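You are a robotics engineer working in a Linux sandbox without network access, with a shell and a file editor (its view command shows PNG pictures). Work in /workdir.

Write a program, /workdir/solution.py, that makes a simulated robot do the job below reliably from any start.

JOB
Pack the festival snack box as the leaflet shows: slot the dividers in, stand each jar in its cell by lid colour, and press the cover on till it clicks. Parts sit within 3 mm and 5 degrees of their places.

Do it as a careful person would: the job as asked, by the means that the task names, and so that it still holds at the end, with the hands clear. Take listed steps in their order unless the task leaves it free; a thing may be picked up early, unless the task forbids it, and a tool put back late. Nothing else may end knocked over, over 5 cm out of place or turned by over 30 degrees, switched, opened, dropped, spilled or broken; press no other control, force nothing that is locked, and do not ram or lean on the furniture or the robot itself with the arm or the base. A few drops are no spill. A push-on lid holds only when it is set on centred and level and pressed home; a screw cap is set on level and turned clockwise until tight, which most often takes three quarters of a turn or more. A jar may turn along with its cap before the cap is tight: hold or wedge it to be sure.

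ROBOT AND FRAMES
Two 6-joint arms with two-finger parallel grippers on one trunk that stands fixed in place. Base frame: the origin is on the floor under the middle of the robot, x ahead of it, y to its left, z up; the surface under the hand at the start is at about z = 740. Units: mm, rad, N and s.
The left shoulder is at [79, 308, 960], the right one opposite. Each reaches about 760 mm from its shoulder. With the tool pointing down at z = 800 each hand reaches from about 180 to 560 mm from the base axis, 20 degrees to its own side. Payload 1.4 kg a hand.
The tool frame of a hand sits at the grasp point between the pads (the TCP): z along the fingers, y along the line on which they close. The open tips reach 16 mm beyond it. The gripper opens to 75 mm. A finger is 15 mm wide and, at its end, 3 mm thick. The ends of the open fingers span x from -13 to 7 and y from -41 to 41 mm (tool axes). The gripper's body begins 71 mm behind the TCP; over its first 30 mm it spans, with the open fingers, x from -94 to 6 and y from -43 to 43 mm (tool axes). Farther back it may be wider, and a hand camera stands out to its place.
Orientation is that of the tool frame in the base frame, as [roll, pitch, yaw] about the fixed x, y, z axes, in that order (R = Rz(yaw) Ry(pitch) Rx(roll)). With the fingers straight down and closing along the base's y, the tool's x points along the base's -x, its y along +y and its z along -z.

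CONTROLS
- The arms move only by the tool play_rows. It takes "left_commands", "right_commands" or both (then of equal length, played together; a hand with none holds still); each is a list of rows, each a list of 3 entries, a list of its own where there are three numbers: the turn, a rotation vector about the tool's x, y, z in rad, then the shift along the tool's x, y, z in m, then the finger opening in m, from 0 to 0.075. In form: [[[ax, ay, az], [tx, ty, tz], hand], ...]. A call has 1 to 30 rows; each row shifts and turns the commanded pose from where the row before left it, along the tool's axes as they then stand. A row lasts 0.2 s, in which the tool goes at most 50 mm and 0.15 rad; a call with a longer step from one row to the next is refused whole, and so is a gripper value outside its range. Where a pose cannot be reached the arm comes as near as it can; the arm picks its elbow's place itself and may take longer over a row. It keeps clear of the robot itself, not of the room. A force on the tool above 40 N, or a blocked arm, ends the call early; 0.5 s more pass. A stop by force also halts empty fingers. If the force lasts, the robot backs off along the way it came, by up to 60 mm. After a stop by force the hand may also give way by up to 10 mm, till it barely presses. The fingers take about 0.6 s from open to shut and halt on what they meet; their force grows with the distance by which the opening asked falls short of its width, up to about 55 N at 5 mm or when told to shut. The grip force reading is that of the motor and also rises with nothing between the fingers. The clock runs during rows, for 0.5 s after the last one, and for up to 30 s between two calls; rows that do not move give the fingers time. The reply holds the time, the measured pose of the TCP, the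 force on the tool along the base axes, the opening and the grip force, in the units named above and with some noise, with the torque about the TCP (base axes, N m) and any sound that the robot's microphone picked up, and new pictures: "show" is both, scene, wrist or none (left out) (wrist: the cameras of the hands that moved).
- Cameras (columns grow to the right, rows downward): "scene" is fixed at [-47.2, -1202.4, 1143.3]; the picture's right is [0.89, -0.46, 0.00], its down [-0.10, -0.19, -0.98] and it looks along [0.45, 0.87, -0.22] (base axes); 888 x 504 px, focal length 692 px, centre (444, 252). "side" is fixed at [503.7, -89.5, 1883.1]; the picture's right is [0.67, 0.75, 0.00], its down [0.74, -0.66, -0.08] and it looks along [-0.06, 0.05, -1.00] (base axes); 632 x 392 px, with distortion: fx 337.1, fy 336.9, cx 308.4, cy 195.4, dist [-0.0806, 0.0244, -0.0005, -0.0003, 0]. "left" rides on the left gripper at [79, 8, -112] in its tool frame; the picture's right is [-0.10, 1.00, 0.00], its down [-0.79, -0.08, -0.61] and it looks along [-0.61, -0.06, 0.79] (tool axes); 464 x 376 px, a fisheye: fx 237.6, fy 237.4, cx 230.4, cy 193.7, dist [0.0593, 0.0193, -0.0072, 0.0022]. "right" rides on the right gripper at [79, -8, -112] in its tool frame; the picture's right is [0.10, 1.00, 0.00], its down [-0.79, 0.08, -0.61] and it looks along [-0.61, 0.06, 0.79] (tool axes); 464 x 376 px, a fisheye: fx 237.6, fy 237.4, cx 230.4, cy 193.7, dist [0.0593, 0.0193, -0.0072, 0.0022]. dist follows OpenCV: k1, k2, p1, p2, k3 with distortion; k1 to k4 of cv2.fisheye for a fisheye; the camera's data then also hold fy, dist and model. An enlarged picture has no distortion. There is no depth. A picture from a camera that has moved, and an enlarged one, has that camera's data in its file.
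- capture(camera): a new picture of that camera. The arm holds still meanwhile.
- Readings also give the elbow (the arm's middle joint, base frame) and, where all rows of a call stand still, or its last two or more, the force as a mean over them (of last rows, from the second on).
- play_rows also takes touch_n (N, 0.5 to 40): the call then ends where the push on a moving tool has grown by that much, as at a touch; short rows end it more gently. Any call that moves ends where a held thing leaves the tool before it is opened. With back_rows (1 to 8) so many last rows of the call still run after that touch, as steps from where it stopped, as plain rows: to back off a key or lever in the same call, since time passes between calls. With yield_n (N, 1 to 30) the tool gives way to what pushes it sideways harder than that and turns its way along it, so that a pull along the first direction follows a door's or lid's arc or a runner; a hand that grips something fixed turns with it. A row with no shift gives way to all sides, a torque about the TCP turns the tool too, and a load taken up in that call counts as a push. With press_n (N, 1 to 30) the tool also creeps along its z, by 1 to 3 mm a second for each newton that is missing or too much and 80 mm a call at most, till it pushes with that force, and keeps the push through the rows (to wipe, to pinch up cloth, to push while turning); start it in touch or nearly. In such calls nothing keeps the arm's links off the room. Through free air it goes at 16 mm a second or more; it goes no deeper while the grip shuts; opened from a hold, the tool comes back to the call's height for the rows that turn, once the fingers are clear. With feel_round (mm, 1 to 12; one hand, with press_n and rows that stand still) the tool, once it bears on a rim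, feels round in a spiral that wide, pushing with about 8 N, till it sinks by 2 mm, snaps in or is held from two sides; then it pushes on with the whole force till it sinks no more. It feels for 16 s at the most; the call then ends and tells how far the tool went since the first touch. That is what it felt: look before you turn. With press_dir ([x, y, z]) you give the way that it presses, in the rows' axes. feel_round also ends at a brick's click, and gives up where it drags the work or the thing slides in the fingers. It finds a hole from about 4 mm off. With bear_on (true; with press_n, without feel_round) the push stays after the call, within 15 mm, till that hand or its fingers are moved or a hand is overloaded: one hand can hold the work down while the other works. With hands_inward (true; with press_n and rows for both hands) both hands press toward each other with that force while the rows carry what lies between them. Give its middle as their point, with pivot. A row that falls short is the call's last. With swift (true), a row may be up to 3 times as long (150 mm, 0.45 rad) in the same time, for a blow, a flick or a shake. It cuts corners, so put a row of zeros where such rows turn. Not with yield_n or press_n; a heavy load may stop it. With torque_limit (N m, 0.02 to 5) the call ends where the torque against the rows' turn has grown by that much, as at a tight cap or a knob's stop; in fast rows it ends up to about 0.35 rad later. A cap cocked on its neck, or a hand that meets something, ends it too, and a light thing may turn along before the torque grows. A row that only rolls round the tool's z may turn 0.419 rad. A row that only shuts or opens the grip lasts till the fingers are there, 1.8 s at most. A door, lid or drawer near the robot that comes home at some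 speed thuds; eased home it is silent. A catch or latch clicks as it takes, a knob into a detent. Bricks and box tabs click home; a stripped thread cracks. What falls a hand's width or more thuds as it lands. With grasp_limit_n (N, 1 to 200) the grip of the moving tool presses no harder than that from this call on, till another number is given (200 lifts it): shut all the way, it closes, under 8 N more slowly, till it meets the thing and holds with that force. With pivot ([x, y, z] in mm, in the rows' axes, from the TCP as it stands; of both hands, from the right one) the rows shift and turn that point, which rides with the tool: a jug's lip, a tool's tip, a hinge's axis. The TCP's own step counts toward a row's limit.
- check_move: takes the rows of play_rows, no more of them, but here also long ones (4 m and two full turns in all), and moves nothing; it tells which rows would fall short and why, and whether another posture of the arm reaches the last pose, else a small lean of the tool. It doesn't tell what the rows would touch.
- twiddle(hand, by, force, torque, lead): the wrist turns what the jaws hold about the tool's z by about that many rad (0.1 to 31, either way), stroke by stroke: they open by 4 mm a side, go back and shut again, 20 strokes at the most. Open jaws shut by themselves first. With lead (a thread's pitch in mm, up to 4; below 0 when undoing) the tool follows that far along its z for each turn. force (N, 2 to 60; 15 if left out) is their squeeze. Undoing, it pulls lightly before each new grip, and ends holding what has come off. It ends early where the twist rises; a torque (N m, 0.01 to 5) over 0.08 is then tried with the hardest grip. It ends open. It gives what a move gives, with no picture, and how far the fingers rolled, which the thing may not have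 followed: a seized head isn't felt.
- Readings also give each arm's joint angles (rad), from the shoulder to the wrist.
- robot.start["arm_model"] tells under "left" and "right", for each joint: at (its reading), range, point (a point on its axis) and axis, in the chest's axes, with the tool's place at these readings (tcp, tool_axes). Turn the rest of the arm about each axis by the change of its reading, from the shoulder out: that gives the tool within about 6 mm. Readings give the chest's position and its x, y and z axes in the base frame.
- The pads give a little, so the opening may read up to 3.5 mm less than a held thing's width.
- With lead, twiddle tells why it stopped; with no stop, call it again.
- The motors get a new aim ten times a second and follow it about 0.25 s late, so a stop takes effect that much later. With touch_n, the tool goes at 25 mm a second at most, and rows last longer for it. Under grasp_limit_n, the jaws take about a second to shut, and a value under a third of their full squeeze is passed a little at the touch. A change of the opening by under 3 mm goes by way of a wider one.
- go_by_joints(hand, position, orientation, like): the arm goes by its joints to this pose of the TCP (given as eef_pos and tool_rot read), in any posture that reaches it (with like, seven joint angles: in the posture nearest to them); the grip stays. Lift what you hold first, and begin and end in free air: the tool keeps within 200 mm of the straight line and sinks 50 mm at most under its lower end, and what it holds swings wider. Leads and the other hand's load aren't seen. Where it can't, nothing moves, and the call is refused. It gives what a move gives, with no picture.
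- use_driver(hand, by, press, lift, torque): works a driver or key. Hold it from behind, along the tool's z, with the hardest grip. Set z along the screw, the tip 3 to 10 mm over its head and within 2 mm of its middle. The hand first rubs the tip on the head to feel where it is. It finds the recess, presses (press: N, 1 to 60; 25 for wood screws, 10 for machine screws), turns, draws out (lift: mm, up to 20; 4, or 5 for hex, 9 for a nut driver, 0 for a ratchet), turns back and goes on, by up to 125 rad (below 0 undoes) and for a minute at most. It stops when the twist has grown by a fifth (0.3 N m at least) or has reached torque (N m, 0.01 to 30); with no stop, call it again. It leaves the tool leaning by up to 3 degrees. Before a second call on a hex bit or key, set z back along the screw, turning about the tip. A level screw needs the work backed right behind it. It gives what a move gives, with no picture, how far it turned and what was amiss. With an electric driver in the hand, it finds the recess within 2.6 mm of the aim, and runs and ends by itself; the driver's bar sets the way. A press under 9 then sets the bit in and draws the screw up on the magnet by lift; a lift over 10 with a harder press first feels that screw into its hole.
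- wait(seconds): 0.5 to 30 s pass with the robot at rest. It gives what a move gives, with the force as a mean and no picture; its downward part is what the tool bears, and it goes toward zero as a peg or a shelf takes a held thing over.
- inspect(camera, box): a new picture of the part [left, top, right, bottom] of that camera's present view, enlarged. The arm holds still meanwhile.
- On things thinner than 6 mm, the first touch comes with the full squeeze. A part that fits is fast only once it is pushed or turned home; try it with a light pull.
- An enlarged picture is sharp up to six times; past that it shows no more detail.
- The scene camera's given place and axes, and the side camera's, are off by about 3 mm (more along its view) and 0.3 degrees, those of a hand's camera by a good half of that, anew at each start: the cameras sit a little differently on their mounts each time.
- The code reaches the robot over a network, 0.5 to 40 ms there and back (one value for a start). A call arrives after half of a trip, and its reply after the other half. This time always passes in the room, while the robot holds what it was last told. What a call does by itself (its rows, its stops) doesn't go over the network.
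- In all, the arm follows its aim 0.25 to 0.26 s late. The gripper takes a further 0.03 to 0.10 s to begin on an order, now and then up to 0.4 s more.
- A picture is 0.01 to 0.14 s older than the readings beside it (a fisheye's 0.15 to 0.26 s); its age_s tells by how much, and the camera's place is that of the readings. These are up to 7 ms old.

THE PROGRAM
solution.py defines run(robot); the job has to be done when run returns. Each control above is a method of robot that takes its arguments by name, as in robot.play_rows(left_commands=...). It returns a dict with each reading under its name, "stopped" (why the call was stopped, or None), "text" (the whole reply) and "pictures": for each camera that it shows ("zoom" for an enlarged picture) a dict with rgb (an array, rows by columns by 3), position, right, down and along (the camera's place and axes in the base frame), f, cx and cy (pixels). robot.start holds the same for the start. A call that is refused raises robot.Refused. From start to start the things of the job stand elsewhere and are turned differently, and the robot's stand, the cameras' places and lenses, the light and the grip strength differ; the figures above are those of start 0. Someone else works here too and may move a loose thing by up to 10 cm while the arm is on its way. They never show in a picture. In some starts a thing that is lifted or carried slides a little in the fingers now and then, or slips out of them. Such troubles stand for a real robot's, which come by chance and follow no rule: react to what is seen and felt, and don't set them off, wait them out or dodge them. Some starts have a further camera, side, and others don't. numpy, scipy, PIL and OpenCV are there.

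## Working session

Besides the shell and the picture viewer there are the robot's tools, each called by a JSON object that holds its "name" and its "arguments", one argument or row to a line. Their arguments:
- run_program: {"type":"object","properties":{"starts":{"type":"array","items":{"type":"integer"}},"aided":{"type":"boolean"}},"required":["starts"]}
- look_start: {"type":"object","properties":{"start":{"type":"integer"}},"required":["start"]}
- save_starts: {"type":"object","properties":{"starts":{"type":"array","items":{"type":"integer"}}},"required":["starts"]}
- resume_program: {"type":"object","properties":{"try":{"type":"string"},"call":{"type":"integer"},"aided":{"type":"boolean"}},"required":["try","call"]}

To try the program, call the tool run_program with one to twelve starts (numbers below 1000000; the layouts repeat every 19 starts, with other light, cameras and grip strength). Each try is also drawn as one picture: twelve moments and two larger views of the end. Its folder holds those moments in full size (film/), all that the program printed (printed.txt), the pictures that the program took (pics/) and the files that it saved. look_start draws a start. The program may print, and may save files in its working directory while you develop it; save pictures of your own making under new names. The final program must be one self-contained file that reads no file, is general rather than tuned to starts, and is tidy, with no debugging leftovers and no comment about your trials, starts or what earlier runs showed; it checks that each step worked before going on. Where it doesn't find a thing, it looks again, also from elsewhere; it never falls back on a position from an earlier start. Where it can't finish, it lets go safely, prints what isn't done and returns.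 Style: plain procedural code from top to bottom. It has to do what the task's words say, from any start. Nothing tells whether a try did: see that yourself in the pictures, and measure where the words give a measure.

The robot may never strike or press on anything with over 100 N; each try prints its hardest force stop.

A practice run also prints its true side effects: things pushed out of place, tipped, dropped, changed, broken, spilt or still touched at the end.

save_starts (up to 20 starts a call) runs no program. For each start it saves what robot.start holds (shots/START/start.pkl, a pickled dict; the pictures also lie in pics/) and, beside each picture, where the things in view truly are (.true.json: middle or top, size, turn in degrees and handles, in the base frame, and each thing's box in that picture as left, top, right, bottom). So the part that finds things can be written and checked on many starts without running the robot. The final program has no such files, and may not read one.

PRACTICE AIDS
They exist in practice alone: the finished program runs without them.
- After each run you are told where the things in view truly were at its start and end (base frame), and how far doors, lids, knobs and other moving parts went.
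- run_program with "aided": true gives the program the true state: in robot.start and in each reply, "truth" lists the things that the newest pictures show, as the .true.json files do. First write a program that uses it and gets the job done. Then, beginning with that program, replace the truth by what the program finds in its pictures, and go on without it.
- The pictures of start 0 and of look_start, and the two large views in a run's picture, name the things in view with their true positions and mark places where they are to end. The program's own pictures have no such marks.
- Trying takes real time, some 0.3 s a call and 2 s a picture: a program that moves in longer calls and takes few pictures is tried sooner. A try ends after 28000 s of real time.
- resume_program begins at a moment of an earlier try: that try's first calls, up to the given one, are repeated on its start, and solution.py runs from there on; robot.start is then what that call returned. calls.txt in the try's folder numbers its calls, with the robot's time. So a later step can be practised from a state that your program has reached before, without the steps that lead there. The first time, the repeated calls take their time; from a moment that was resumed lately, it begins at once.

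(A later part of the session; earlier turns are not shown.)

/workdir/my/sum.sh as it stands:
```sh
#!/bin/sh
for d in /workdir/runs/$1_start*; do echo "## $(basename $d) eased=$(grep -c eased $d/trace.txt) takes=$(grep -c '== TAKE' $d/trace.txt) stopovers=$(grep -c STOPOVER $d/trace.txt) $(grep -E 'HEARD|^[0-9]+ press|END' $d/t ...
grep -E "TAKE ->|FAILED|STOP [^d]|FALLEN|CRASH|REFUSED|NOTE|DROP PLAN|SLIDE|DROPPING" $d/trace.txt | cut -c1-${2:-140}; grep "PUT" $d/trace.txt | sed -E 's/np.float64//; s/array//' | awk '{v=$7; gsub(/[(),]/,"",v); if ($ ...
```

```bash
cd /workdir && my/sum.sh 033 130 | awk '/^## /{p=($2 ~ /119|121|110|115|107|108/)} p' | head -230
```

```text
## 033_start107 eased=5 takes=36 stopovers=12 HEARD thud;HEARD thud;HEARD thud;HEARD thud;HEARD thud, thud;HEARD thud;HEARD thud;END real 5023;
32 DROP PLAN {0: 0.21, 1: 0.34, 2: 0.18, 4: 0.2, 6: 0.08, 8: 0.22, 12: 0.23}
39 DROPPING in row 8
47 FALLEN long 0 [-171.    -3.3    8.6][ 0.  -0.5 90. ] [(0.92, 478, [-171.0, -3.0, 9.0]), (0.91, 471, [-171.0, -3.0, 9.0])] 167
76 DROPPING in row 9
84 FALLEN long 1 [-126.7   -3.4    1.5][-69.3  69.2 -69.2] [(0.96, 336, [-127.0, -3.0, 1.0]), (0.96, 335, [-127.0, -3.0, 1.0])] 20
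84 == SLIDE long 1 left [ -0.5 -45. ]
94 FALLEN long 1 [-126.7  -51.4    1.5][-69.7  68.6 -68.6] [(0.99, 346, [-127.0, -51.0, 1.0]), (0.99, 346, [-127.0, -51.0, 1.0])] 
102 TAKE -> False
110 TAKE -> False
118 FALLEN long 1 [-126.6  -50.9    1.5][-69.7  68.6 -68.6] [(1.0, 340, [-127.0, -51.0, 1.0]), (1.0, 339, [-127.0, -51.0, 1.0])] 2
129 TAKE -> False
135 STOP stopped in row 1 (left hand): the force on the tool passed its limit at 40 N (the readings are from after the stop); the 
139 TAKE -> False
147 FALLEN long 1 [-126.6  -51.1    1.5][-70.   68.1 -68.1] [(0.99, 341, [-127.0, -51.0, 1.0]), (0.99, 341, [-127.0, -51.0, 1.0])]
158 TAKE -> False
166 TAKE -> False
174 FALLEN long 1 [-126.5  -51.5    1.5][-70.   68.1 -68.1] [(0.99, 340, [-126.0, -51.0, 1.0]), (0.99, 340, [-126.0, -51.0, 1.0])]
184 STOP stopped in row 8 (left hand): the held thing left the tool; the commanded pose is now the measured one
194 FALLEN long 1 [-126.2  -65.3    9.5][-79.5  76.9 -60.6] [(1.0, 330, [-126.0, -65.0, 10.0]), (1.0, 330, [-126.0, -65.0, 10.0])]
194 == SLIDE long 1 right [-2. 65.]
198 PACK FAILED
206 FALLEN long 1 [-126.9  -55.2    1.5][-69.9  68.3 -68.3] [(0.97, 292, [-127.0, -55.0, 1.0]), (0.97, 292, [-127.0, -55.0, 1.0])]
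206 == SLIDE long 1 right [-0.8 65. ]
221 FALLEN long 1 [-128.   -19.     1.5][-69.9  68.3 -68.3] [(0.95, 319, [-128.0, -19.0, 1.0]), (0.95, 318, [-128.0, -19.0, 1.0])]
221 == SLIDE long 1 right [-0.5 45. ]
236 FALLEN long 1 [-128.9  -11.1    1.5][-69.6  68.7 -68.7] [(0.94, 309, [-129.0, -11.0, 2.0]), (0.94, 308, [-129.0, -11.0, 2.0])]
236 == SLIDE long 1 right [-0. 45.]
251 FALLEN long 1 [-129.    36.1    1.5][69.3 69.2 69.2] [(0.98, 340, [-129.0, 36.0, 2.0]), (0.98, 339, [-129.0, 36.0, 2.0])] 83
259 DROPPING in row 11
267 FALLEN long 1 False [(0.53, 264, [-223.0, 20.0, -12.0]), (0.38, 339, [-215.0, 18.0, -4.0])] 112
273 FALLEN long 1 [-122.6   42.2    2.3][-61.9  59.2 -72.7] [(0.99, 316, [-123.0, 42.0, 2.0]), (0.99, 314, [-123.0, 42.0, 2.0])] 1
281 TAKE -> False
283 TAKE -> False
289 FALLEN long 1 [-128.6   40.     2.8][-65.8  58.8 -68.9] [(1.0, 345, [-129.0, 40.0, 3.0]), (1.0, 345, [-129.0, 40.0, 3.0])] 52
353 DROPPING in row 11
361 FALLEN short 4 [-135.3  268.9    0. ][-0.   0.  85.8] [(0.92, 325, [-135.0, 269.0, -1.0]), (0.92, 324, [-135.0, 269.0, -1.0])]
414 DROPPING in row 7
424 FALLEN blue 16 [   4.  -256.2   23.8][85.9 40.5 37.9] [(0.96, 54, [4.0, -256.0, 24.0]), (0.95, 57, [6.0, -255.0, 21.0])] 4
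430 STOP stopped in row 10 (right hand): the held thing left the tool; the commanded pose is now the measured one
438 FALLEN blue 5 False [(0.22, 13, [42.0, -315.0, 60.0]), (0.25, 12, [34.0, -329.0, 79.0])] 2
444 FALLEN blue 5 False [(0.94, 17, [23.0, -237.0, 21.0]), (0.83, 15, [16.0, -243.0, 21.0])] 3
450 FALLEN blue 5 False [(0.88, 15, [14.0, -248.0, 19.0]), (0.84, 16, [31.0, -233.0, 14.0])] 2
456 FALLEN blue 5 [  16.  -242.8   21.6][88.7 28.9 45.7] [(0.85, 76, [16.0, -243.0, 22.0]), (0.84, 76, [16.0, -243.0, 22.0])] 4
456 FALLEN blue 16 False [(0.23, 11, [39.0, -229.0, 43.0]), (0.24, 8, [66.0, -315.0, 16.0])] 2
462 FALLEN blue 16 False [(0.16, 13, [25.0, -242.0, 12.0]), (0.12, 7, [57.0, -279.0, 82.0])] 2
468 FALLEN blue 16 False [(0.16, 8, [-7.0, -278.0, 46.0]), (0.17, 7, [-27.0, -305.0, 76.0])] 2
475 FALLEN blue 16 False [(0.0, 0, [66.0, -316.0, -30.0]), (0.0, 0, [97.0, -316.0, -18.0])] 1
481 FALLEN blue 16 False [(0.0, 0, [80.0, -296.0, -34.0]), (0.0, 0, [111.0, -306.0, -18.0])] 1
487 FALLEN blue 16 False [] 1
493 FALLEN blue 16 False [] 1
499 FALLEN blue 16 False [] 1
519 FALLEN blue 16 False [(0.0, 0, [-177.0, 170.0, -33.0]), (0.0, 0, [-141.0, 160.0, -30.0])] 1
525 FALLEN blue 16 False [] 1
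531 FALLEN blue 16 False [] 1
537 FALLEN blue 16 False [] 1
543 FALLEN blue 16 False [] 1
549 FALLEN blue 16 False [] 1
556 FALLEN blue 16 False [] 1
562 FALLEN blue 16 False [(0.18, 10, [-170.0, 156.0, 64.0]), (0.09, 4, [-208.0, 94.0, 58.0])] 2
568 FALLEN blue 16 False [(0.52, 11, [-147.0, 104.0, 11.0]), (0.55, 6, [-160.0, 143.0, 0.0])] 2
574 FALLEN blue 16 False [(0.45, 20, [-159.0, 155.0, 5.0]), (0.31, 20, [-164.0, 88.0, 46.0])] 3
580 FALLEN blue 16 False [] 1
638 DROPPING in row 7
725 DROPPING in row 7
769 TAKE -> False
820 FALLEN blue 16 False [(0.38, 6, [94.0, 36.0, 74.0]), (0.29, 7, [4.0, 9.0, 67.0])] 2
826 FALLEN blue 16 False [(0.38, 3, [95.0, 51.0, 62.0]), (0.2, 2, [72.0, 39.0, 29.0])] 2
832 FALLEN blue 16 False [(0.82, 18, [33.0, 45.0, 21.0]), (0.6, 6, [55.0, 102.0, 50.0])] 3
838 FALLEN blue 16 False [(0.0, 0, [64.0, 188.0, -30.0]), (0.0, 0, [95.0, 188.0, -18.0])] 2
844 FALLEN blue 16 False [] 1
850 FALLEN blue 16 False [] 1
857 FALLEN blue 16 False [(0.27, 11, [66.0, 125.0, 73.0]), (0.21, 10, [18.0, 101.0, 31.0])] 3
863 FALLEN blue 16 False [(0.81, 13, [131.0, 142.0, 15.0]), (0.8, 12, [88.0, 89.0, 59.0])] 5
869 FALLEN blue 16 False [(0.4, 18, [27.0, 117.0, 27.0]), (0.38, 15, [28.0, 121.0, 25.0])] 3
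875 FALLEN blue 16 False [(0.31, 9, [66.0, 127.0, 73.0]), (0.3, 9, [30.0, 120.0, 14.0])] 2
881 FALLEN blue 16 False [(0.32, 6, [32.0, 78.0, 31.0]), (0.33, 4, [2.0, 75.0, 57.0])] 2
881 PACK FAILED
888 FALLEN blue 16 False [(0.47, 7, [81.0, 67.0, 69.0]), (0.35, 6, [94.0, 40.0, 70.0])] 2
894 FALLEN blue 16 False [(0.33, 3, [96.0, 49.0, 65.0]), (0.12, 2, [22.0, 46.0, 41.0])] 1
900 FALLEN blue 16 False [(0.64, 14, [37.0, 50.0, 21.0]), (0.57, 16, [14.0, 2.0, 39.0])] 3
906 FALLEN blue 16 False [(0.0, 0, [63.0, 190.0, -30.0]), (0.0, 0, [95.0, 190.0, -18.0])] 1
912 FALLEN blue 16 False [] 1
918 FALLEN blue 16 False [] 1
925 FALLEN blue 16 False [(0.26, 10, [52.0, 40.0, 83.0]), (0.24, 10, [69.0, 121.0, 71.0])] 3
931 FALLEN blue 16 False [(0.8, 16, [76.0, 116.0, 37.0]), (0.79, 11, [90.0, 85.0, 60.0])] 4
937 FALLEN blue 16 False [(0.35, 14, [39.0, 116.0, 23.0]), (0.29, 14, [12.0, 134.0, 39.0])] 2
943 FALLEN blue 16 False [(0.43, 15, [28.0, 110.0, 14.0]), (0.3, 8, [73.0, 80.0, 51.0])] 3
949 FALLEN blue 16 False [(0.64, 9, [35.0, 103.0, 14.0]), (0.5, 4, [37.0, 65.0, 63.0])] 2
949 PACK FAILED
## 033_start108 eased=11 takes=34 stopovers=3 HEARD thud;HEARD thud;HEARD thud;HEARD thud;HEARD thud;HEARD thud;press 10;HEARD snap;press 17;press 2;END real 5364;
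36 DROP PLAN {0: 0.22, 1: 0.06, 3: 0.09, 4: 0.04, 7: 0.0, 9: 0.14, 12: 0.21}
44 DROPPING in row 8
52 FALLEN long 0 [-141.1  -13.1    8.4][  0.5  -0.4 -89.5] [(0.91, 250, [-141.0, -13.0, 8.0]), (0.91, 249, [-141.0, -13.0, 8.0])] 
52 PACK FAILED
58 FALLEN long 0 [-140.7  -13.5    8.3][  0.3  -0.2 -89.7] [(0.94, 475, [-141.0, -14.0, 8.0]), (0.94, 475, [-141.0, -14.0, 8.0])] 
58 FALLEN long 1 False [(0.61, 140, [-76.0, 6.0, -5.0]), (0.51, 281, [-218.0, -19.0, 11.0])] 157
64 FALLEN long 1 False [(0.66, 141, [-78.0, 7.0, -6.0]), (0.5, 157, [-84.0, 7.0, -8.0])] 132
70 FALLEN long 1 False [(0.58, 215, [-109.0, -1.0, 1.0]), (0.56, 159, [-84.0, 6.0, -7.0])] 192
76 FALLEN long 1 False [(0.6, 181, [97.0, 52.0, 25.0]), (0.6, 128, [76.0, 0.0, 3.0])] 158
83 FALLEN long 1 False [(0.66, 243, [-221.0, -174.0, -2.0]), (0.58, 353, [-216.0, -176.0, -3.0])] 86
90 FALLEN long 1 False [(0.56, 283, [-81.0, 292.0, 2.0]), (0.46, 157, [-99.0, 412.0, 4.0])] 101
97 FALLEN long 1 False [(0.53, 93, [107.0, 13.0, -16.0]), (0.48, 116, [94.0, -3.0, 8.0])] 95
104 FALLEN long 1 False [(0.63, 170, [98.0, 231.0, 15.0]), (0.46, 225, [96.0, 235.0, 6.0])] 91
111 FALLEN long 1 False [(0.59, 205, [-216.0, -287.0, -1.0]), (0.71, 71, [135.0, -96.0, 42.0])] 146
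117 FALLEN long 1 False [(0.23, 67, [101.0, -265.0, 16.0]), (0.17, 48, [-62.0, -385.0, 20.0])] 54
124 FALLEN long 1 False [(0.49, 113, [-84.0, 325.0, 2.0]), (0.4, 121, [111.0, 287.0, -8.0])] 111
131 FALLEN long 1 False [(0.67, 40, [113.0, -56.0, 40.0]), (0.4, 56, [161.0, 83.0, 12.0])] 57
140 DROPPING in row 6
148 FALLEN long 0 [-137.6  -17.5    5.8][  3.2   1.6 -87.2] [(0.9, 480, [-138.0, -18.0, 6.0]), (0.9, 480, [-138.0, -18.0, 6.0])] 5
148 FALLEN long 1 False [(0.57, 250, [-101.0, -6.0, -4.0]), (0.48, 273, [-226.0, -75.0, -8.0])] 90
154 FALLEN long 1 False [(0.6, 263, [-100.0, -6.0, -5.0]), (0.54, 208, [-88.0, 2.0, -10.0])] 96
160 FALLEN long 1 [-126.7   -2.9    1.1][-60.4  57.  -72.5] [(0.96, 177, [-127.0, -3.0, 1.0]), (0.96, 175, [-127.0, -3.0, 2.0])] 1
367 NOTE right hand out of reach, approached as far as the arm can: row 16 (row 16: the arm would meet the other arm; short by 20.
368 REFUSED go_by_joints it found no way there; nothing moved
370 NOTE right hand out of reach, approached as far as the arm can: row 1 (row 1: the arm would meet the other arm; short by 5.0 m
371 REFUSED go_by_joints it found no way there; nothing moved
373 NOTE right hand out of reach, approached as far as the arm can: row 1 (row 1: the arm would meet the other arm; short by 6.0 m
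374 REFUSED go_by_joints it found no way there; nothing moved
377 NOTE right hand out of reach, approached as far as the arm can: row 1 (row 1: the arm would meet the other arm; short by 18.0 
378 REFUSED go_by_joints it found no way there; nothing moved
380 NOTE right hand out of reach, approached as far as the arm can: row 1 (row 1: the arm would meet the other arm; short by 20.0 
381 REFUSED go_by_joints it found no way there; nothing moved
383 NOTE right hand out of reach, approached as far as the arm can: row 1 (row 1: the arm would meet the other arm; short by 22.0 
384 REFUSED go_by_joints it found no way there; nothing moved
386 NOTE right hand out of reach, approached as far as the arm can: row 1 (row 1: the arm would meet the other arm; short by 20.0 
387 REFUSED go_by_joints it found no way there; nothing moved
389 NOTE right hand out of reach, approached as far as the arm can: row 1 (row 1: the arm would meet the other arm; short by 22.0 
390 REFUSED go_by_joints it found no way there; nothing moved
393 NOTE right hand out of reach, approached as far as the arm can: row 1 (row 1: the arm would meet the other arm; short by 21.0 
394 REFUSED go_by_joints it found no way there; nothing moved
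396 NOTE right hand out of reach, approached as far as the arm can: row 1 (row 1: the arm would meet the other arm; short by 19.0 
397 REFUSED go_by_joints it found no way there; nothing moved
399 NOTE right hand out of reach, approached as far as the arm can: row 1 (row 1: the arm would meet the other arm; short by 23.0 
400 REFUSED go_by_joints it found no way there; nothing moved
402 NOTE right hand out of reach, approached as far as the arm can: row 1 (row 1: the arm would meet the other arm; short by 21.0 
403 REFUSED go_by_joints it found no way there; nothing moved
405 NOTE right hand out of reach, approached as far as the arm can: row 1 (row 1: the arm would meet the other arm; short by 21.0 
406 REFUSED go_by_joints it found no way there; nothing moved
409 NOTE right hand out of reach, approached as far as the arm can: row 1 (row 1: the arm would meet the other arm; short by 23.0 
410 REFUSED go_by_joints it found no way there; nothing moved
412 NOTE right hand out of reach, approached as far as the arm can: row 1 (row 1: the arm would meet the other arm; short by 22.0 
413 REFUSED go_by_joints it found no way there; nothing moved
415 NOTE right hand out of reach, approached as far as the arm can: row 1 (row 1: the arm would meet the other arm; short by 23.0 
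416 REFUSED go_by_joints it found no way there; nothing moved
418 NOTE right hand out of reach, approached as far as the arm can: row 1 (row 1: the arm would meet the other arm; short by 22.0 
419 REFUSED go_by_joints it found no way there; nothing moved
421 NOTE right hand out of reach, approached as far as the arm can: row 1 (row 1: the arm would meet the other arm; short by 21.0 
422 REFUSED go_by_joints it found no way there; nothing moved
425 NOTE right hand out of reach, approached as far as the arm can: row 1 (row 1: the arm would meet the other arm; short by 22.0 
426 REFUSED go_by_joints it found no way there; nothing moved
428 NOTE right hand out of reach, approached as far as the arm can: row 1 (row 1: the arm would meet the other arm; short by 21.0 
429 REFUSED go_by_joints it found no way there; nothing moved
431 NOTE right hand out of reach, approached as far as the arm can: row 1 (row 1: the arm would meet the other arm; short by 22.0 
432 REFUSED go_by_joints it found no way there; nothing moved
434 NOTE right hand out of reach, approached as far as the arm can: row 1 (row 1: the arm would meet the other arm; short by 21.0 
435 REFUSED go_by_joints it found no way there; nothing moved
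437 NOTE right hand out of reach, approached as far as the arm can: row 1 (row 1: the arm would meet the other arm; short by 22.0 
438 REFUSED go_by_joints it found no way there; nothing moved
440 NOTE right hand out of reach, approached as far as the arm can: row 1 (row 1: the arm would meet the other arm; short by 19.0 
441 REFUSED go_by_joints it found no way there; nothing moved
444 NOTE right hand out of reach, approached as far as the arm can: row 1 (row 1: the arm would meet the other arm; short by 22.0 
445 REFUSED go_by_joints it found no way there; nothing moved
447 NOTE right hand out of reach, approached as far as the arm can: row 1 (row 1: the arm would meet the other arm; short by 22.0 
448 REFUSED go_by_joints it found no way there; nothing moved
450 NOTE right hand out of reach, approached as far as the arm can: row 1 (row 1: the arm would meet the other arm; short by 22.0 
451 REFUSED go_by_joints it found no way there; nothing moved
453 NOTE right hand out of reach, approached as far as the arm can: row 1 (row 1: the arm would meet the other arm; short by 21.0 
454 REFUSED go_by_joints it found no way there; nothing moved
456 NOTE right hand out of reach, approached as far as the arm can: row 1 (row 1: the arm would meet the other arm; short by 22.0 
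457 REFUSED go_by_joints it found no way there; nothing moved
460 NOTE right hand out of reach, approached as far as the arm can: row 1 (row 1: the arm would meet the other arm; short by 20.0 
461 REFUSED go_by_joints it found no way there; nothing moved
463 NOTE right hand out of reach, approached as far as the arm can: row 1 (row 1: the arm would meet the other arm; short by 23.0 
464 REFUSED go_by_joints it found no way there; nothing moved
466 NOTE right hand out of reach, approached as far as the arm can: row 1 (row 1: the arm would meet the other arm; short by 23.0 
467 REFUSED go_by_joints it found no way there; nothing moved
469 NOTE right hand out of reach, approached as far as the arm can: row 1 (row 1: the arm would meet the other arm; short by 21.0 
470 REFUSED go_by_joints it found no way there; nothing moved
472 NOTE right hand out of reach, approached as far as the arm can: row 1 (row 1: the arm would meet the other arm; short by 22.0 
473 REFUSED go_by_joints it found no way there; nothing moved
476 NOTE right hand out of reach, approached as far as the arm can: row 1 (row 1: the arm would meet the other arm; short by 22.0 
477 REFUSED go_by_joints it found no way there; nothing moved
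479 NOTE right hand out of reach, approached as far as the arm can: row 1 (row 1: the arm would meet the other arm; short by 23.0 
480 REFUSED go_by_joints it found no way there; nothing moved
482 NOTE right hand out of reach, approached as far as the arm can: row 1 (row 1: the arm would meet the other arm; short by 22.0 
483 REFUSED go_by_joints it found no way there; nothing moved
485 NOTE right hand out of reach, approached as far as the arm can: row 1 (row 1: the arm would meet the other arm; short by 22.0 
486 REFUSED go_by_joints it found no way there; nothing moved
488 NOTE right hand out of reach, approached as far as the arm can: row 1 (row 1: the arm would meet the other arm; short by 21.0 
489 REFUSED go_by_joints it found no way there; nothing moved
492 NOTE right hand out of reach, approached as far as the arm can: row 1 (row 1: the arm would meet the other arm; short by 22.0 
493 REFUSED go_by_joints it found no way there; nothing moved
495 NOTE right hand out of reach, approached as far as the arm can: row 1 (row 1: the arm would meet the other arm; short by 23.0 
496 REFUSED go_by_joints it found no way there; nothing moved
498 NOTE right hand out of reach, approached as far as the arm can: row 1 (row 1: the arm would meet the other arm; short by 21.0 
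499 REFUSED go_by_joints it found no way there; nothing moved
501 NOTE right hand out of reach, approached as far as the arm can: row 1 (row 1: the arm would meet the other arm; short by 23.0 
502 REFUSED go_by_joints it found no way there; nothing moved
504 NOTE right hand out of reach, approached as far as the arm can: row 1 (row 1: the arm would meet the other arm; short by 22.0 
505 REFUSED go_by_joints it found no way there; nothing moved
508 NOTE right hand out of reach, approached as far as the arm can: row 1 (row 1: the arm would meet the other arm; short by 21.0 
509 REFUSED go_by_joints it found no way there; nothing moved
511 NOTE left hand out of reach, approached as far as the arm can: row 1 (row 1: the arm would meet the other arm; short by 6.0 mm
514 NOTE left hand out of reach, approached as far as the arm can: row 1 (row 1: the arm would meet the other arm; short by 4.0 mm
517 NOTE left hand out of reach, approached as far as the arm can: row 1 (row 1: the arm would meet the other arm; short by 3.0 mm
520 NOTE right hand out of reach, approached as far as the arm can: row 1 (row 1: the arm would meet the other arm; short by 12.0 
523 NOTE right hand out of reach, approached as far as the arm can: row 1 (row 1: the arm would meet the other arm; short by 7.0 m
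526 NOTE right hand out of reach, approached as far as the arm can: row 1 (row 1: the arm would meet the other arm; short by 4.0 m
529 TAKE -> False
530 NOTE left hand out of reach, approached as far as the arm can: row 2 (row 2: the arm would meet the other arm; short by 9.0 mm
533 NOTE left hand out of reach, approached as far as the arm can: row 2 (row 2: the arm would meet the other arm; short by 9.0 mm
536 NOTE left hand out of reach, approached as far as the arm can: row 1 (row 1: the arm would meet the other arm; short by 4.0 mm
539 NOTE right hand out of reach, approached as far as the arm can: row 1 (row 1: the arm would meet the other arm; short by 14.0 
542 NOTE right hand out of reach, approached as far as the arm can: row 1 (row 1: the arm would meet the other arm; short by 15.0 
545 NOTE right hand out of reach, approached as far as the arm can: row 1 (row 1: the arm would meet the other arm; short by 16.0 
548 TAKE -> False
549 NOTE right hand out of reach, approached as far as the arm can: row 1 (row 1: the arm would meet the other arm; short by 13.0 
552 NOTE right hand out of reach, approached as far as the arm can: row 1 (row 1: the arm would meet the other arm; short by 12.0 
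555 NOTE right hand out of reach, approached as far as the arm can: row 1 (row 1: the arm would meet the other arm; short by 13.0 
558 NOTE left hand out of reach, approached as far as the arm can: row 1 (row 1: the arm would meet the other arm; short by 6.0 mm
561 NOTE left hand out of reach, approached as far as the arm can: row 1 (row 1: the arm would meet the other arm; short by 6.0 mm
564 NOTE left hand out of reach, approached as far as the arm can: row 1 (row 1: the arm would meet the other arm; short by 6.0 mm
568 NOTE right hand out of reach, approached as far as the arm can: row 1 (row 1: the arm would meet the other arm; short by 13.0 
571 NOTE right hand out of reach, approached as far as the arm can: row 1 (row 1: the arm would meet the other arm; short by 17.0 
574 NOTE right hand out of reach, approached as far as the arm can: row 1 (row 1: the arm would meet the other arm; short by 16.0 
577 NOTE left hand out of reach, approached as far as the arm can: row 1 (row 1: the arm would meet the other arm; short by 5.0 mm
580 NOTE left hand out of reach, approached as far as the arm can: row 1 (row 1: the arm would meet the other arm; short by 5.0 mm
583 NOTE left hand out of reach, approached as far as the arm can: row 1 (row 1: the arm would meet the other arm; short by 5.0 mm
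587 NOTE right hand out of reach, approached as far as the arm can: row 1 (row 1: the arm would meet the other arm; short by 15.0 
```

```bash
cd /workdir && awk '$1>=345 && $1<=376' runs/033_start108/trace.txt | cut -c1-260; echo; grep -c "meet the other arm" runs/0{29,30,31,32,33}_start*/trace.txt 2>/dev/null | grep -v ':0'; ls runs/032_start95; grep -l "meet the other" runs/032_*/calls.txt
```

```text
345 look r box:0.72/315 long1:0.78/55 | at [28.2  0.1 60.5] tilt[ 1.8 -8.6] off[ 1.2  0.6 42.7] E[-0.8  0.1 -0.5] pad[-44.4  -0.7  25.3]
346 look l box:0.80/223 cover17!:0.00/23 long1:0.91/168 | at [28.2  0.3 60.2] tilt[ 2.  -8.5] off[ 1.3  0.8 42.4] E[-0.8  0.3 -0.8] pad[-44.5  -0.7  25.8]
347 move r 5 [485.  12. 831.] err [-2.   0.3  0.6] [-1.1 -0.1 -0. ] F [-4. -3. -1.] w 2.0
349 move r 8 [485.  12. 831.] err [-0.   1.9  6.9] [-0.7 -0.6 -0.1] F [-4. -4. -0.] w 2.0
350 move r 7 [485.  12. 831.] err [ -5.3  -2.9 -13.3] [-2.8  1.2  0. ] F [-1. -2. -0.] w 2.0
351 move r 11 [485.  12. 831.] err [ 4.8  1.8 18. ] [-0.1 -2.  -0.3] F [-2. -1. -1.] w 2.0
351 settle r False 5 [1.8 4.4] [ 6.6 21.9]
352 look r box:0.73/331/z4 long1:0.73/55 | at [30.4  0.4 77.8] tilt[  1.  -10.1] off[ 3.8  0.6 60. ] E[ 0.4  1.4 -1.2] pad[-44.5  -0.6  25.8]
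353 look l box:0.86/284 long1:0.90/183 cover17!:0.00/11 | at [30.4  0.1 78.2] tilt[  1.3 -10. ] off[ 3.9  0.5 60.4] E[ 0.4  1.1 -0.8] pad[-44.4  -0.6  25.7]
354 move r 13 [485.  12. 831.] err [-1.4 -0.  -0.8] [-1.6 -0.  -0.1] F [-4. -4. -1.] w 2.0
354 settle r True 1 [ 4. 21.] [1.6 0.9]
355 look r box:0.72/322 long1:0.73/55 | at [24.7 -1.6 58.2] tilt[-0.1 -8.4] off[-2.2 -1.6 40.4] E[-0.3  0.4 -1.8] pad[-44.3  -0.6  25.9]
356 look l box:0.77/269 cover17!:0.00/10 long1!:0.93/144/z5 long1:0.92/143 | at [24.5 -1.  60.5] tilt[ 0.4 -8.8] off[-2.4 -0.9 42.7] E[-0.5  1.  -0.5] pad[-44.7  -0.6  24.1]
358 move r 6 [485.  12. 831.] err [-2.7  0.2 -2.7] [-2.   0.2 -0.2] F [-2. -4.  0.] w 2.0
360 move r 7 [485.  12. 831.] err [ -4.5  -3.2 -13.5] [-3.2  1.1 -0.3] F [3. 2. 0.] w 2.0
361 move r 10 [485.  12. 831.] err [ 1.9 -0.6 21. ] [-1.  -1.5 -0.5] F [ 1.  1. -0.] w 2.0
361 settle r False 5 [2.9 1.5] [ 3.1 26.2]
362 look r box:0.76/333/z4 long1:0.64/53 green14:0.88/16/z3 long0:0.93/121/z3 | at [27.  -1.9 83.1] tilt[ 0.7 -9.8] off[ 0.4 -1.7 65.3] E[1.  2.1 1.1] pad[-44.6  -0.7  24.1]
363 look l box:0.83/296 long1!:0.82/181/z5 long1:0.92/184 | at [27.5 -4.5 80.4] tilt[ 1.  -9.6] off[ 0.9 -4.2 62.6] E[ 1.5 -0.5 -1.6] pad[-41.9  -0.8  26.9]
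364 move r 14 [485.  12. 831.] err [-0.4  3.9 -7.8] [-1.8 -0.6  0.2] F [2. 2. 0.] w 2.0
365 move r 7 [485.  12. 831.] err [-3.3  2.9  0.5] [-2.1 -0.4  0.3] F [-3. -4.  0.] w 2.0
366 settle r True 3 [ 4.6 22.7] [1.8 3.4]
367 NOTE right hand out of reach, approached as far as the arm can: row 16 (row 16: the arm would meet the other arm; short by 20.0 mm and 0.105 rad)
368 REFUSED go_by_joints it found no way there; nothing moved
369 move r 32 [393. 205. 836.] err [113.9 -29.3  28.3] [-15.7  35.4  -0.7] F [ 0.  0. -1.] w 2.0
370 NOTE right hand out of reach, approached as far as the arm can: row 1 (row 1: the arm would meet the other arm; short by 5.0 mm and 0.0 rad)
371 REFUSED go_by_joints it found no way there; nothing moved
372 move r 20 [393. 205. 836.] err [113.6 -30.3  28.2] [-16.   35.7  -0.8] F [ 0. -0. -0.] w 2.0
373 NOTE right hand out of reach, approached as far as the arm can: row 1 (row 1: the arm would meet the other arm; short by 6.0 mm and 0.0 rad)
374 REFUSED go_by_joints it found no way there; nothing moved
375 move r 20 [393. 205. 836.] err [112.9 -31.   28. ] [-16.4  35.9  -0.8] F [0. 0. 0.] w 2.0
376 look r box:0.72/203 long1:0.95/43 cover17!:0.42/113 | at [ 43.8 160.9  98.7] tilt[  0.3 -44.2] E[ 0.8 -2.1 -0.3] pad[-41.8  -1.2  26.6]

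runs/033_start108/trace.txt:94
calls.txt
film
film.png
pics
printed.txt
solution.py
```

```bash
cd /workdir && grep -E "==|PACK|FALLEN|TAKE ->|STOP|DROP|PUT" runs/033_start119/trace.txt | cut -c1-200 | tail -45; cat my/dev.py | head -150
```

```text
268 == TAKE yellow 6 left [ 458. -156.  803.] cost 1.7 lean 0 0 tilt 34 heading -45 t 852.9
293 PUT yellow 6 True off (np.float64(0.1), array([-0.1, -0.1,  0. ]))
293 ==== PACK green [ 58. -29.] box [571.  157.8] 2.1
293 == TAKE green 7 left [432. -94. 803.] cost 1.7 lean 0 0 tilt 34 heading -45 t 914.1
299 DROPPING in row 8
299 STOP dev drop
305 == TAKE green 7 left [436. -98. 803.] cost 1.7 lean 0 0 tilt 34 heading -45 t 944.3
321 PUT green 7 True off (np.float64(0.4), array([ 0.3, -0.2,  0. ]))
321 ==== PACK red [ 58. -87.] box [571.  157.8] 2.1
321 == TAKE red 8 left [429. -21. 803.] cost 2.6 lean 0 0 tilt 34 heading -15 t 981.5
327 DROPPING in row 6
327 STOP dev drop
332 == TAKE red 8 left [432. -25. 803.] cost 2.6 lean 0 0 tilt 34 heading -15 t 1009.8
353 PUT red 8 True off (np.float64(0.1), array([ 0.1, -0.1,  0. ]))
353 ==== PACK green [ 0. 87.] box [571.  157.8] 2.1
353 == TAKE green 12 left [539. -22. 804.] cost 1.3 lean 0 0 tilt 29 heading -30 t 1063.8
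371 PUT green 12 True off (np.float64(0.3), array([ 0.1, -0.2,  0. ]))
371 ==== PACK red [ 0. 29.] box [571.  157.8] 2.1
371 == TAKE red 11 left [ 426. -260.  802.] cost 4.1 lean 0 0 tilt 46 heading -60 t 1108.0
387 PUT red 11 True off (np.float64(0.7), array([ 0.4, -0.5,  0. ]))
387 ==== PACK red [  0. -29.] box [571.  157.8] 2.1
387 == TAKE red 13 right [ 702. -127.  801.] cost 3.5 lean 0 0 tilt 52 heading 15 t 1142.2
395 DROPPING in row 8
395 STOP dev drop
399 == TAKE red 13 right [ 704. -126.  801.] cost 3.6 lean 0 0 tilt 52 heading 15 t 1170.2
417 PUT red 13 False off (np.float64(1.9), array([-1.7, -0.8,  0. ]))
417 == TAKE red 13 left [568. 130. 808.] cost 0.7 lean 0 0 tilt 23 heading -43 t 1210.7
433 PUT red 13 True off (np.float64(0.8), array([ 0.7, -0.3,  0. ]))
433 ==== PACK green [  0. -87.] box [571.  157.8] 2.1
433 == TAKE green 14 right [ 639. -257.  802.] cost 2.7 lean 0 0 tilt 46 heading -15 t 1246.6
447 PUT green 14 True off (np.float64(0.2), array([0.2, 0. , 0. ]))
447 ==== PACK red [-58.  87.] box [571.  157.8] 2.1
447 == TAKE red 10 right [ 615. -167.  804.] cost 1.3 lean 0 0 STOPOVER [-160. -160.    0.][ 0.   0.  -2.1] tilt 29 heading 15 t 1280.9
459 PUT red 10 False off (np.float64(0.6), array([-0.3, -0.6,  0. ]))
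459 == TAKE red 10 left [417.  -9. 804.] cost 0.2 lean 0 0 tilt 0 heading -90 t 1314.7
479 PUT red 10 True off (np.float64(0.6), array([ 0.6, -0.2,  0. ]))
479 ==== PACK green [-58.  29.] box [571.  157.8] 2.1
479 == TAKE green 9 right [ 528. -250.  801.] cost 4.0 lean 0 0 tilt 52 heading 60 t 1364.4
502 PUT green 9 False off (np.float64(1.9), array([-1.9, -0.3,  0. ]))
502 == TAKE green 9 left [509. 185. 808.] cost 0.4 lean 0 0 tilt 6 heading -28 t 1423.8
518 PUT green 9 True off (np.float64(0.7), array([ 0.5, -0.5,  0. ]))
518 ==== PACK yellow [-58. -29.] box [571.  157.8] 2.1
518 PACK FAILED
518 ==== PACK yellow [-58. -29.] box [571.  157.8] 2.1
521 PACK FAILED


# ======== development only: tracing
import os,pickle,time,inspect as _insp,traceback
np.set_printoptions(precision=1,suppress=True,linewidth=250)
_T=dict(n=0,f=None,truth=None,t0=time.time(),reply={},clock=0)
def _tr(*a):
    if _T['f'] is None: _T['f']=open('trace.txt','w')
    print(_T['n'],*a,file=_T['f'],flush=True)
def _v(T): d=untwist(T);return f"{d[:3]}{np.degrees(d[3:])}"
class _Robot:
    def __init__(s,r): s.r=r;s.start=r.start;s.Refused=r.Refused
    def __getattr__(s,k):
        def f(**kw):
            _T['n']+=1
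            if k=='play_rows' and _T.get('open_at') is not None:
                rows=[v for x,v in kw.items() if x.endswith('_commands')][0];n=_T.pop('open_at')
                if n>=len(rows): _T['open_at']=n-len(rows)
                else:
                    n=min(n,24);z=[0,0,0];rows[n:]=[[a,t,_T['open_to']/1000] for a,t,g in (rows[n:]+[[z,z,0]]*3)[:3]]+[[z,z,0.0]]*3;_tr('DROPPING in row',n);_T['cut']=1
            try: r=getattr(s.r,k)(**kw)
            except s.Refused as e: _tr('REFUSED',k,e);raise
            if _T.pop('cut',None): r['stopped']='dev drop'
            _T['reply']=r;_T['clock']=r.get('clock',_T['clock'])
            if r.get('stopped'): _tr('STOP',r['stopped'])
            if r.get('heard'): _tr('HEARD',r['heard'])
            for l in r['text'].splitlines():
                if 'out of reach' in l: _tr('NOTE',l)
            return r
        return f
def _wrap(name,after=None,before=None):
    f=globals()[name]
    def g(*a,**k):
        b=before(*a,**k) if before else None
        r=f(*a,**k)
        if after: after(r,b,*a,**k)
        return r
    globals()[name]=g
def _snap(w): return pickle.dumps({k:v for k,v in w.items() if k!='robot'})
def _after_look(pic,b,w,hand,*a,**k):
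    r=_T['reply'];shot={k:v for k,v in r['pictures']['zoom'].items() if k!='rgb'}
    with open('snaps.pkl','ab') as f: pickle.dump(dict(n=_T['n'],w=b,hand=hand,shot=shot,truth=r.get('truth')),f)
    s=' '.join(f"{n.replace(' ','')}{'' if ok else '!'}:{f['share']:.2f}/{f['marks']}"+(f"/z{length(f['z']):.0f}" if length(f['z'])>3 else '') for n,ok,f,d in pic.get('fits',[]) if f['marks']>=10 and (not ok or length(f['z'])>3 or n in('box',_T.get('name'))))
    n=_T.get('name')
    if n in w['kind']:
        T=pose(w,n);k=w['kind'][n];c=apply(place_of(w,n),[0,0,26 if k in COLOURS else 14])
        s+=f" | at {c} tilt{np.degrees(T[2,:2])}"
        if _T.get('goal') is not None and length((T-_T['goal'])[:2,3])<20: s+=f" off{(place_of(w,n)-_T['place'])[:3,3]}"
        tr=[t for t in r.get('truth') or [] if 'centre' in t]
        if tr:
            t=min(tr,key=lambda t:length(t['centre']-_T['origin']-c))['centre']-_T['origin']
            if length(t-c)<20 and k!='cover': s+=f" E{c-t}"
        if w['parent'][n]: s+=f" pad{apply(inv(w['value'][n]),PAD)}"
    _tr('look',hand[0],s)
_wrap('look',_after_look,lambda w,*a,**k:_snap(w))
def _after_follow(r,b,w,hand,path,*a,**k):
    T=pose(w,hand);goal=_T['leg'];_tr('move',hand[0],len(path),goal[:3,3].round(),'err',(T-goal)[:3,3],np.degrees(rotvec(T[:3,:3]@goal[:3,:3].T)),'F',w['arm'][hand]['force'].round(),'w',w['arm'][hand]['width'])
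_wrap('follow',_after_follow)
_wrap('leg',lambda r,b,w,hand,start,goal,*a,**k:_T.update(leg=goal))
def _after_play(r,b,w,hand,aims):
    a=w['arm'][hand]
    with open('plays.pkl','ab') as f: pickle.dump(dict(n=_T['n'],hand=hand,q0=b,aims=np.array(aims),q=a['q'],lead=a['lead'],kind=w['kind'].get(a['holds']),weight=a['weight'],force=a['force'],ok=r,by=[f.function for f in _insp.stack(0)[2:9] if f.function!='g']),f)
_wrap('play',_after_play,lambda w,hand,aims:w['arm'][hand]['q'])
_wrap('forget',lambda r,b,w,name,*a:_tr('FORGET',name,w['lost_at'][name]))
_wrap('discover_fallen',lambda r,b,w,pics,name:_tr('FALLEN',name,name in w['kind'] and _v(place_of(w,name)),[(round(float(t[1]),2),int(t[2]),(inv(pose(w,'box'))@t[3])[:3,3].round().tolist()) for t in sorted(w.pop('tried'),key=lambda t:-t[0])[:2]],round(time.time()-b)),lambda *a:time.time())
_wrap('read_leaflet',lambda r,b,w:_tr('LEAFLET',r and ''.join(c[0] for c in r)))
_wrap('settle',lambda r,b,w,hand,goal,pts,within:_T['n']>b[0] and _tr('settle',hand[0],r,_T['n']-b[0],np.array(b[1]),np.array(misfit(pose(w,hand),goal,pts))),lambda w,hand,goal,pts,within:(_T['n'],misfit(pose(w,hand),goal,pts)))
_wrap('ease_in',lambda r,b,w,hand,goal:_tr('eased',np.array(misfit(pose(w,hand)@w['value'][w['arm'][hand]['holds']],goal@w['value'][w['arm'][hand]['holds']],FEET[w['kind'][w['arm'][hand]['holds']]])),'J3',round(np.degrees(w['arm'][hand]['q'][2]))))
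_wrap('push',lambda r,b,w,hand,forces,*a,**k:_tr('push',max(forces),'d',(pose(w,hand)-b[1])[:3,3],'F',w['arm'][hand]['force']),lambda w,hand,*a,**k:(w['arm'][hand]['q'],pose(w,hand)))
_wrap('set_gap',lambda r,b,w,hand,gap:_tr('gap',gap,w['arm'][hand]['width'],_T['reply'].get(hand+'_grasp_force'),'moved',(pose(w,hand)-b)[:3,3]),lambda w,hand,gap:pose(w,hand))
_wrap('discover',lambda r,b,w,pic,*a:len(b[0])<len(w['wanted']) and _tr('discover',[(n,pose(w,n)[:2,3].round().tolist()) for n in w['kind'] if n not in b[0]],'rejected',[(n,round(float(f['share']),2),f['count']) for n,ok,f,d in pic.get('fits',[])[b[1]:] if not ok and f['share']>.45],round(time.time()-b[2],1)),lambda w,pic,*a:(set(w['kind']),len(pic.get('fits',[])),time.time()))
def _after_transfer(r,b,w,plan):
    n=plan['name'];_tr('PUT',n,r,'off',n in w['kind'] and (round(off_by(w,n,plan['put']['place']),1),(place_of(w,n)-plan['put']['place'])[:3,3]))
    _T['fails']=_T.get('fails',0)+(not r and plan['put']['last'])
    if _T['fails']>_T.get('most',7): raise SystemExit('dev abort')
_wrap('transfer',_after_transfer)
_wrap('press',lambda r,b,w,hand,force,**k:_tr('press',force,'d',(pose(w,hand)-b)[:3,3],'F',w['arm'][hand]['force']),lambda w,hand,*a,**k:pose(w,hand))
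_wrap('plan_transfer',lambda r,b,w,names,place:(r is None or time.time()-b>4) and _tr('PLAN',names,r and r['cost'],round(time.time()-b,1)),lambda *a:time.time())
_wrap('check_jars',lambda r,b,w:_tr('CHECK',{n:(round(float(off_by(w,n,s['place'])),1) if n in w['kind'] else None,) +(() if n in w['packed'] else ('OUT',)) for n,s in b.items()}),lambda w:dict(w['packed']))
def _before_take(w,plan):
    name,hand,tool=plan['name'],plan['hand'],plan['take']['tool']
    _T['name']=name;_tr('== TAKE',name,hand,tool[:3,3].round(),'cost',round(plan['cost'],1),'lean',plan['take']['lean'],plan['put']['lean'],*([] if plan['put']['last'] else ['STOPOVER',_v(plan['put']['place'])]),'tilt',round(np.degrees(np.arcsin(-tool[2,0]))),'heading',round(np.degrees(np.arctan2(-tool[0,1],tool[1,1]))),'t',_T['clock'])
_wrap('take',lambda r,*a:r is True or _tr('TAKE ->',r),_before_take)
def _before_pack(w,step): kind,place=step['kind'],step['place'];_T['goal']=pose(w,'box')@place;_T['place']=place;_T['w']=w;_tr('==== PACK',kind,place[:2,3],'box',pose(w,'box')[:2,3],round(np.degrees(yaw_of(pose(w,'box'))),2))
_wrap('pack',lambda r,b,w,step:undone(w,[step]) and _tr('PACK FAILED'),_before_pack)
_run=run
def run(robot):
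    pickle.dump(robot.start,open('start.pkl','wb'))
    tr=[t['centre'] for t in robot.start.get('truth') or [] if 'long' in str(t.get('name',t))]
    _T['origin']=np.array(min(tr))+[175,0,-14] if tr else np.zeros(3)
    try: _run(_Robot(robot))
    except Exception: _tr('CRASH',traceback.format_exc());print(traceback.format_exc()[-500:])
    finally: _tr('END real',round(time.time()-_T['t0']),'cpu',round(time.process_time()))
def _resume(robot,run,n):
    """the world as it was at the look with call number n (before that look was taken in)"""
    with open(f'/workdir/runs/{run}/snaps.pkl','rb') as f:
        while True:
            s=pickle.load(f)
            if s['n']==n: break
    w=pickle.loads(s['w']);w['robot']=robot;robot.start=pickle.load(open(f'/workdir/runs/{run}/start.pkl','rb'))
    pickle.dump(robot.start,open('start.pkl','wb'));_T['n']=n
    for k,v in new_world(robot).items(): w.setdefault(k,v)
    return w

def _drop_on_next_travel(w,hand,goal,frac):
    here=pose(w,hand);h=travel_height(w,hand,here,goal);a,b=raised(here,h),raised(goal,h)
    _T['open_at']=len(leg(w,hand,here,a,35))+int(frac*len(leg(w,hand,a,b,42,False)))-1;_T['open_to']=w['arm'][hand]['grip']['width']+7
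_wrap('slide',None,lambda w,plan:_tr('== SLIDE',plan['name'],plan['hand'],plan['way']))
```

```bash
cd /workdir && tail -12 runs/033_start119/trace.txt | cut -c1-220; cat my/n3.py my/dbg.py my/plantest.py; awk '$1>=300 && $1<=345' runs/033_start108/trace.txt | cut -c1-200 | grep -E "==|settle|eased|PUT" ; grep -E "== |PUT" runs/033_start108/trace.txt | cut -c1-200 | head -16
```

```text
518 FORGET yellow 15 [699.5 -37.4 752. ]
518 PACK FAILED
518 ==== PACK yellow [-58. -29.] box [571.  157.8] 2.1
519 move l 23 [190. 500. 980.] err [-0.7 -1.   0.8] [0.1 0.3 0. ] F [2. 2. 1.] w 53.0
520 move r 27 [603. -69. 882.] err [-1.7  3.6 -0.1] [ 0.1 -0.2  0.2] F [1. 0. 1.] w 75.0
521 discover [('yellow 15', [700.0, -37.0])] rejected [] 0.7
521 look r box:0.84/55 | at [-57.5  28.5  30. ] tilt[0. 0.] E[0.5 0.5 0. ]
521 PLAN ['yellow 15'] None 56.3
521 FORGET yellow 15 [700.2 -37.  752. ]
521 PACK FAILED
522 move r 27 [ 190. -500.  980.] err [2.1 1.3 0.3] [ 0.1 -0.5  0.3] F [ 2. -2. -0.] w 75.0
522 END real 2986 cpu 398
import sys;__name__='x'
exec(open('/workdir/my/plantest.py').read())
S=steps_of(COL)
for run,n,i,T in (('031_start76','short 3',4,None),('031_start91','green 14',14,None),('031_start92','long 0',1,np.r_[-107.4,-3.8,1.4,np.radians([53.3,-52.9,-78.1])])):
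    s=list(snaps(run))[-1];w,pic=load(s);t0=time.time()
    if T is not None: set_state(w,n,pose(w,'box')@twist(T),[0]*6);w['kind'][n]='long'
    print(run,sim(w,[n],S[i]['place'],True),time.time()-t0)
import sys,pickle,time,glob,types,copy,os,json
for _f in sorted(glob.glob('/workdir/src/p*.py')): exec(compile(open(_f).read(),_f,'exec'))
np.set_printoptions(precision=2,suppress=True,linewidth=180)
def draw(pic,txt='',sc=1):
    im=np.ascontiguousarray(pic['rgb'][:,:,::-1].astype(np.uint8))
    if sc!=1: im=cv2.resize(im,None,fx=sc,fy=sc,interpolation=cv2.INTER_CUBIC)
    for name,seen,f,d in pic.get('fits',[]):
        if d is None: continue
        for p,g in zip(*d[:2]): cv2.circle(im,tuple(np.rint(((p+.5)*sc-.5)*16).astype(int)),14,((255,255,0) if seen else (0,0,0)) if g else (255,0,255),-1,cv2.LINE_AA,4)
    cv2.putText(im,txt,(3,im.shape[0]-8),0,.5,(255,255,255),1)
    return im
def mont(ims,cols=4,out='/workdir/my/a.png',sc=1):
    ims=list(ims);h=max(i.shape[0] for i in ims);W=max(i.shape[1] for i in ims)
    ims=[np.pad(i,((0,h-i.shape[0]),(0,W-i.shape[1]),(0,0))) for i in ims]
    while len(ims)%cols: ims.append(ims[0]*0)
    M=np.vstack([np.hstack(ims[i:i+cols]) for i in range(0,len(ims),cols)])
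    cv2.imwrite(out,cv2.resize(M,None,fx=sc,fy=sc,interpolation=cv2.INTER_AREA))
KIND={'long divider':'long','short divider':'short','boondi jar':'blue','laddu jar':'yellow','murukku jar':'green','chegodi jar':'red'}
def snaps(run):
    run=glob.glob(f'/workdir/runs/{run}')[0];start=pickle.load(open(run+'/start.pkl','rb'))
    files=sorted(glob.glob(run+'/pics/*_zoom.png'),key=lambda f:int(os.path.basename(f).split('_')[0]))
    with open(run+'/snaps.pkl','rb') as f:
        for file in files:
            try: s=pickle.load(f)
            except EOFError: return
            s['run']=run;s['file']=file;s['start']=start;yield s
def load(s):
    w=pickle.loads(s['w']);w['robot']=types.SimpleNamespace(start=s['start'])
    f=s['file']
    return w,picture_of(w,s['hand'],dict(s['shot'],rgb=cv2.imread(f)[:,:,::-1]))
def pk(f):
    out=[]
    with open(f,'rb') as h:
        while True:
            try: out.append(pickle.load(h))
            except EOFError: return out
def drops(run):
    S={s['n']:s for s in snaps(run)}
    for d in pk(f'/workdir/runs/{run}/drops.pkl'):
        d['snaps']=[S[n] for n in d['ns']];d['run']=run
        if not d['ns']: print('no view',run,d['name']);continue
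        tr0=d['snaps'][0]['start']['truth'];d['origin']=np.array(min(t['centre'] for t in tr0 if 'long' in t['name']))+[175,0,-14]
        old=[t['centre'] for n,s in S.items() if n<d['ns'][0] for t in s['truth'] if 'centre' in t]+[t['centre'] for t in tr0 if 'centre' in t]
        new=[t for s in d['snaps'] for t in s['truth'] if KIND.get(t['name'])==d['kind'] and min(length(np.array(old)-t['centre'],1))>2.5]
        d['true']=new[-1] if new else None
        yield d
exec(open('/workdir/my/dbg.py').read())
COL='blue yellow green red green red red green red green yellow blue'.split()
def true_world(s):
    start=pickle.load(open(f'shots/{s}/start.pkl','rb'))
    w=new_world(types.SimpleNamespace(start=start));tr={}
    for f in glob.glob(f'shots/{s}/**/*.true.json',recursive=True):
        J=json.load(open(f));J=J if isinstance(J,list) else J['things']
        for t in J:
            if t['name'] in KIND: tr[tuple(t['centre'])]=t
    X0=min(k[0] for k,t in tr.items() if t['name']=='long divider')+175;Y0=[k[1] for k,t in tr.items() if t['name']=='long divider'][0]
    for n,k,T in [('box','box',shift(X0,Y0,BOARD)),('cover 1','cover',shift(X0+13,Y0+290,BOARD))]+[(f"{KIND[t['name']]} {i}",KIND[t['name']],shift(c[0],c[1],BOARD,np.pi/2)) for i,(c,t) in enumerate(tr.items())]:
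        set_state(w,n,T,[0]*6);w['kind'][n]=k
    note_fixtures(w)
    return w
def descr(w,h,T):
    return f"h{np.degrees(np.arctan2(-T[0,1],T[1,1])):.0f}/t{np.degrees(np.arcsin(-T[2,0])):.0f}/l{np.degrees(np.arcsin(T[2,1])):.0f}/e{np.degrees(joints_for(w,h,T)[2]):.0f}"
def sim(w,names,place,long=False):
    out=''
    for _ in range(5):
        p=plan_transfer(w,names,place)
        if p is None and w['kind'][names[0]] in HALF_LENGTH and (p:=plan_slide(w,names,place)):
            w['value'][p['name']]=shift(*p['way'])@w['value'][p['name']];out+=f" slide {p['hand'][0]}{p['way'].round()}";continue
        if p is None: return out+'-NONE',None
        out+=f" {p['hand'][0]}{p['cost']:.1f}"+(f"[{descr(w,p['hand'],p['take']['tool'])} {descr(w,p['hand'],p['put']['tool'])} x{apply(p['grip']['tool'],PAD)[0]:.0f} to{p['put']['place'][:3,3].round()}]" if long else '')
        w['value'][p['name']]=pose(w,'box')@p['put']['place']
        if p['put']['last']: return out,p['name']
    return out+'-LOOP',None
if __name__=='__main__':
  for s in map(int,sys.argv[1:]):
    w=true_world(s);t0=time.time();out=[]
    for st in steps_of(COL):
        names=[n for n in w['kind'] if w['kind'][n]==st['kind'] and n not in w['packed']]
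        if not names: continue
        o,n=sim(w,names,st['place']);out.append(st['kind'][:2]+o)
        if n: w['packed'][n]=st
    print(s,pose(w,'box')[:2,3],round(time.time()-t0),'|'.join(out))
306 settle r False 5 [1.7 6.3] [3.5 7. ]
313 settle r False 5 [3.5 7.1] [ 3.6 14.1]
320 settle r False 5 [ 3.  13.5] [0.7 8.1]
327 settle r False 5 [1.2 8.6] [7.4 3.7]
334 settle r False 5 [7.  3.7] [1.6 5.3]
340 settle r True 4 [1.5 4.4] [1.9 1.4]
343 eased [ 7.7 14.5] J3 -52
36 ==== PACK long [29.  0.] box [460.4  56.5] 0.71
36 == TAKE long 0 left [286.  75. 780.] cost 0.4 lean 0 0 tilt 6 heading -89 t 116.9
52 ==== PACK long [-29.   0.] box [460.4  56.5] 0.71
131 == TAKE long 0 left [319.  61. 789.] cost 0.4 lean 0 0 tilt 0 heading -89 t 700.5
160 == TAKE long 0 left [321.  56. 787.] cost 0.4 lean 0 0 tilt -3 heading -86 t 858.1
195 PUT long 0 True off (np.float64(0.4), array([-0.1,  0.2, -0.1]))
195 ==== PACK long [29.  0.] box [460.4  56.5] 0.71
195 == TAKE long 1 left [336. 160. 768.] cost 61.2 lean 0 0 STOPOVER [-53.4 202.7  38.5][ 79.3 -50.7 -50.7] tilt -17 heading 94 t 967.7
213 PUT long 1 False off (np.float64(1.5), array([ 1.9, -0.7,  0. ]))
213 == TAKE long 1 right [413. 214. 803.] cost 38.8 lean 0.75 0.15 tilt 0 heading 115 t 1019.9
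510 PUT long 1 False off (inf, array([ 24.2, 165.4,  34.5]))
510 == TAKE long 1 right [509. 198. 803.] cost 39.5 lean 0.75 0.15 tilt 4 heading 115 t 1431.5
529 PUT long 1 False off (inf, array([ 24.2, 165.4,  34.5]))
529 == TAKE long 1 right [509. 198. 803.] cost 39.5 lean 0.75 0.15 tilt 4 heading 115 t 1445.6
548 PUT long 1 False off False
605 == TAKE long 1 left [400.  96. 815.] cost 0.7 lean 0 0 tilt 2 heading -86 t 1500.9
```

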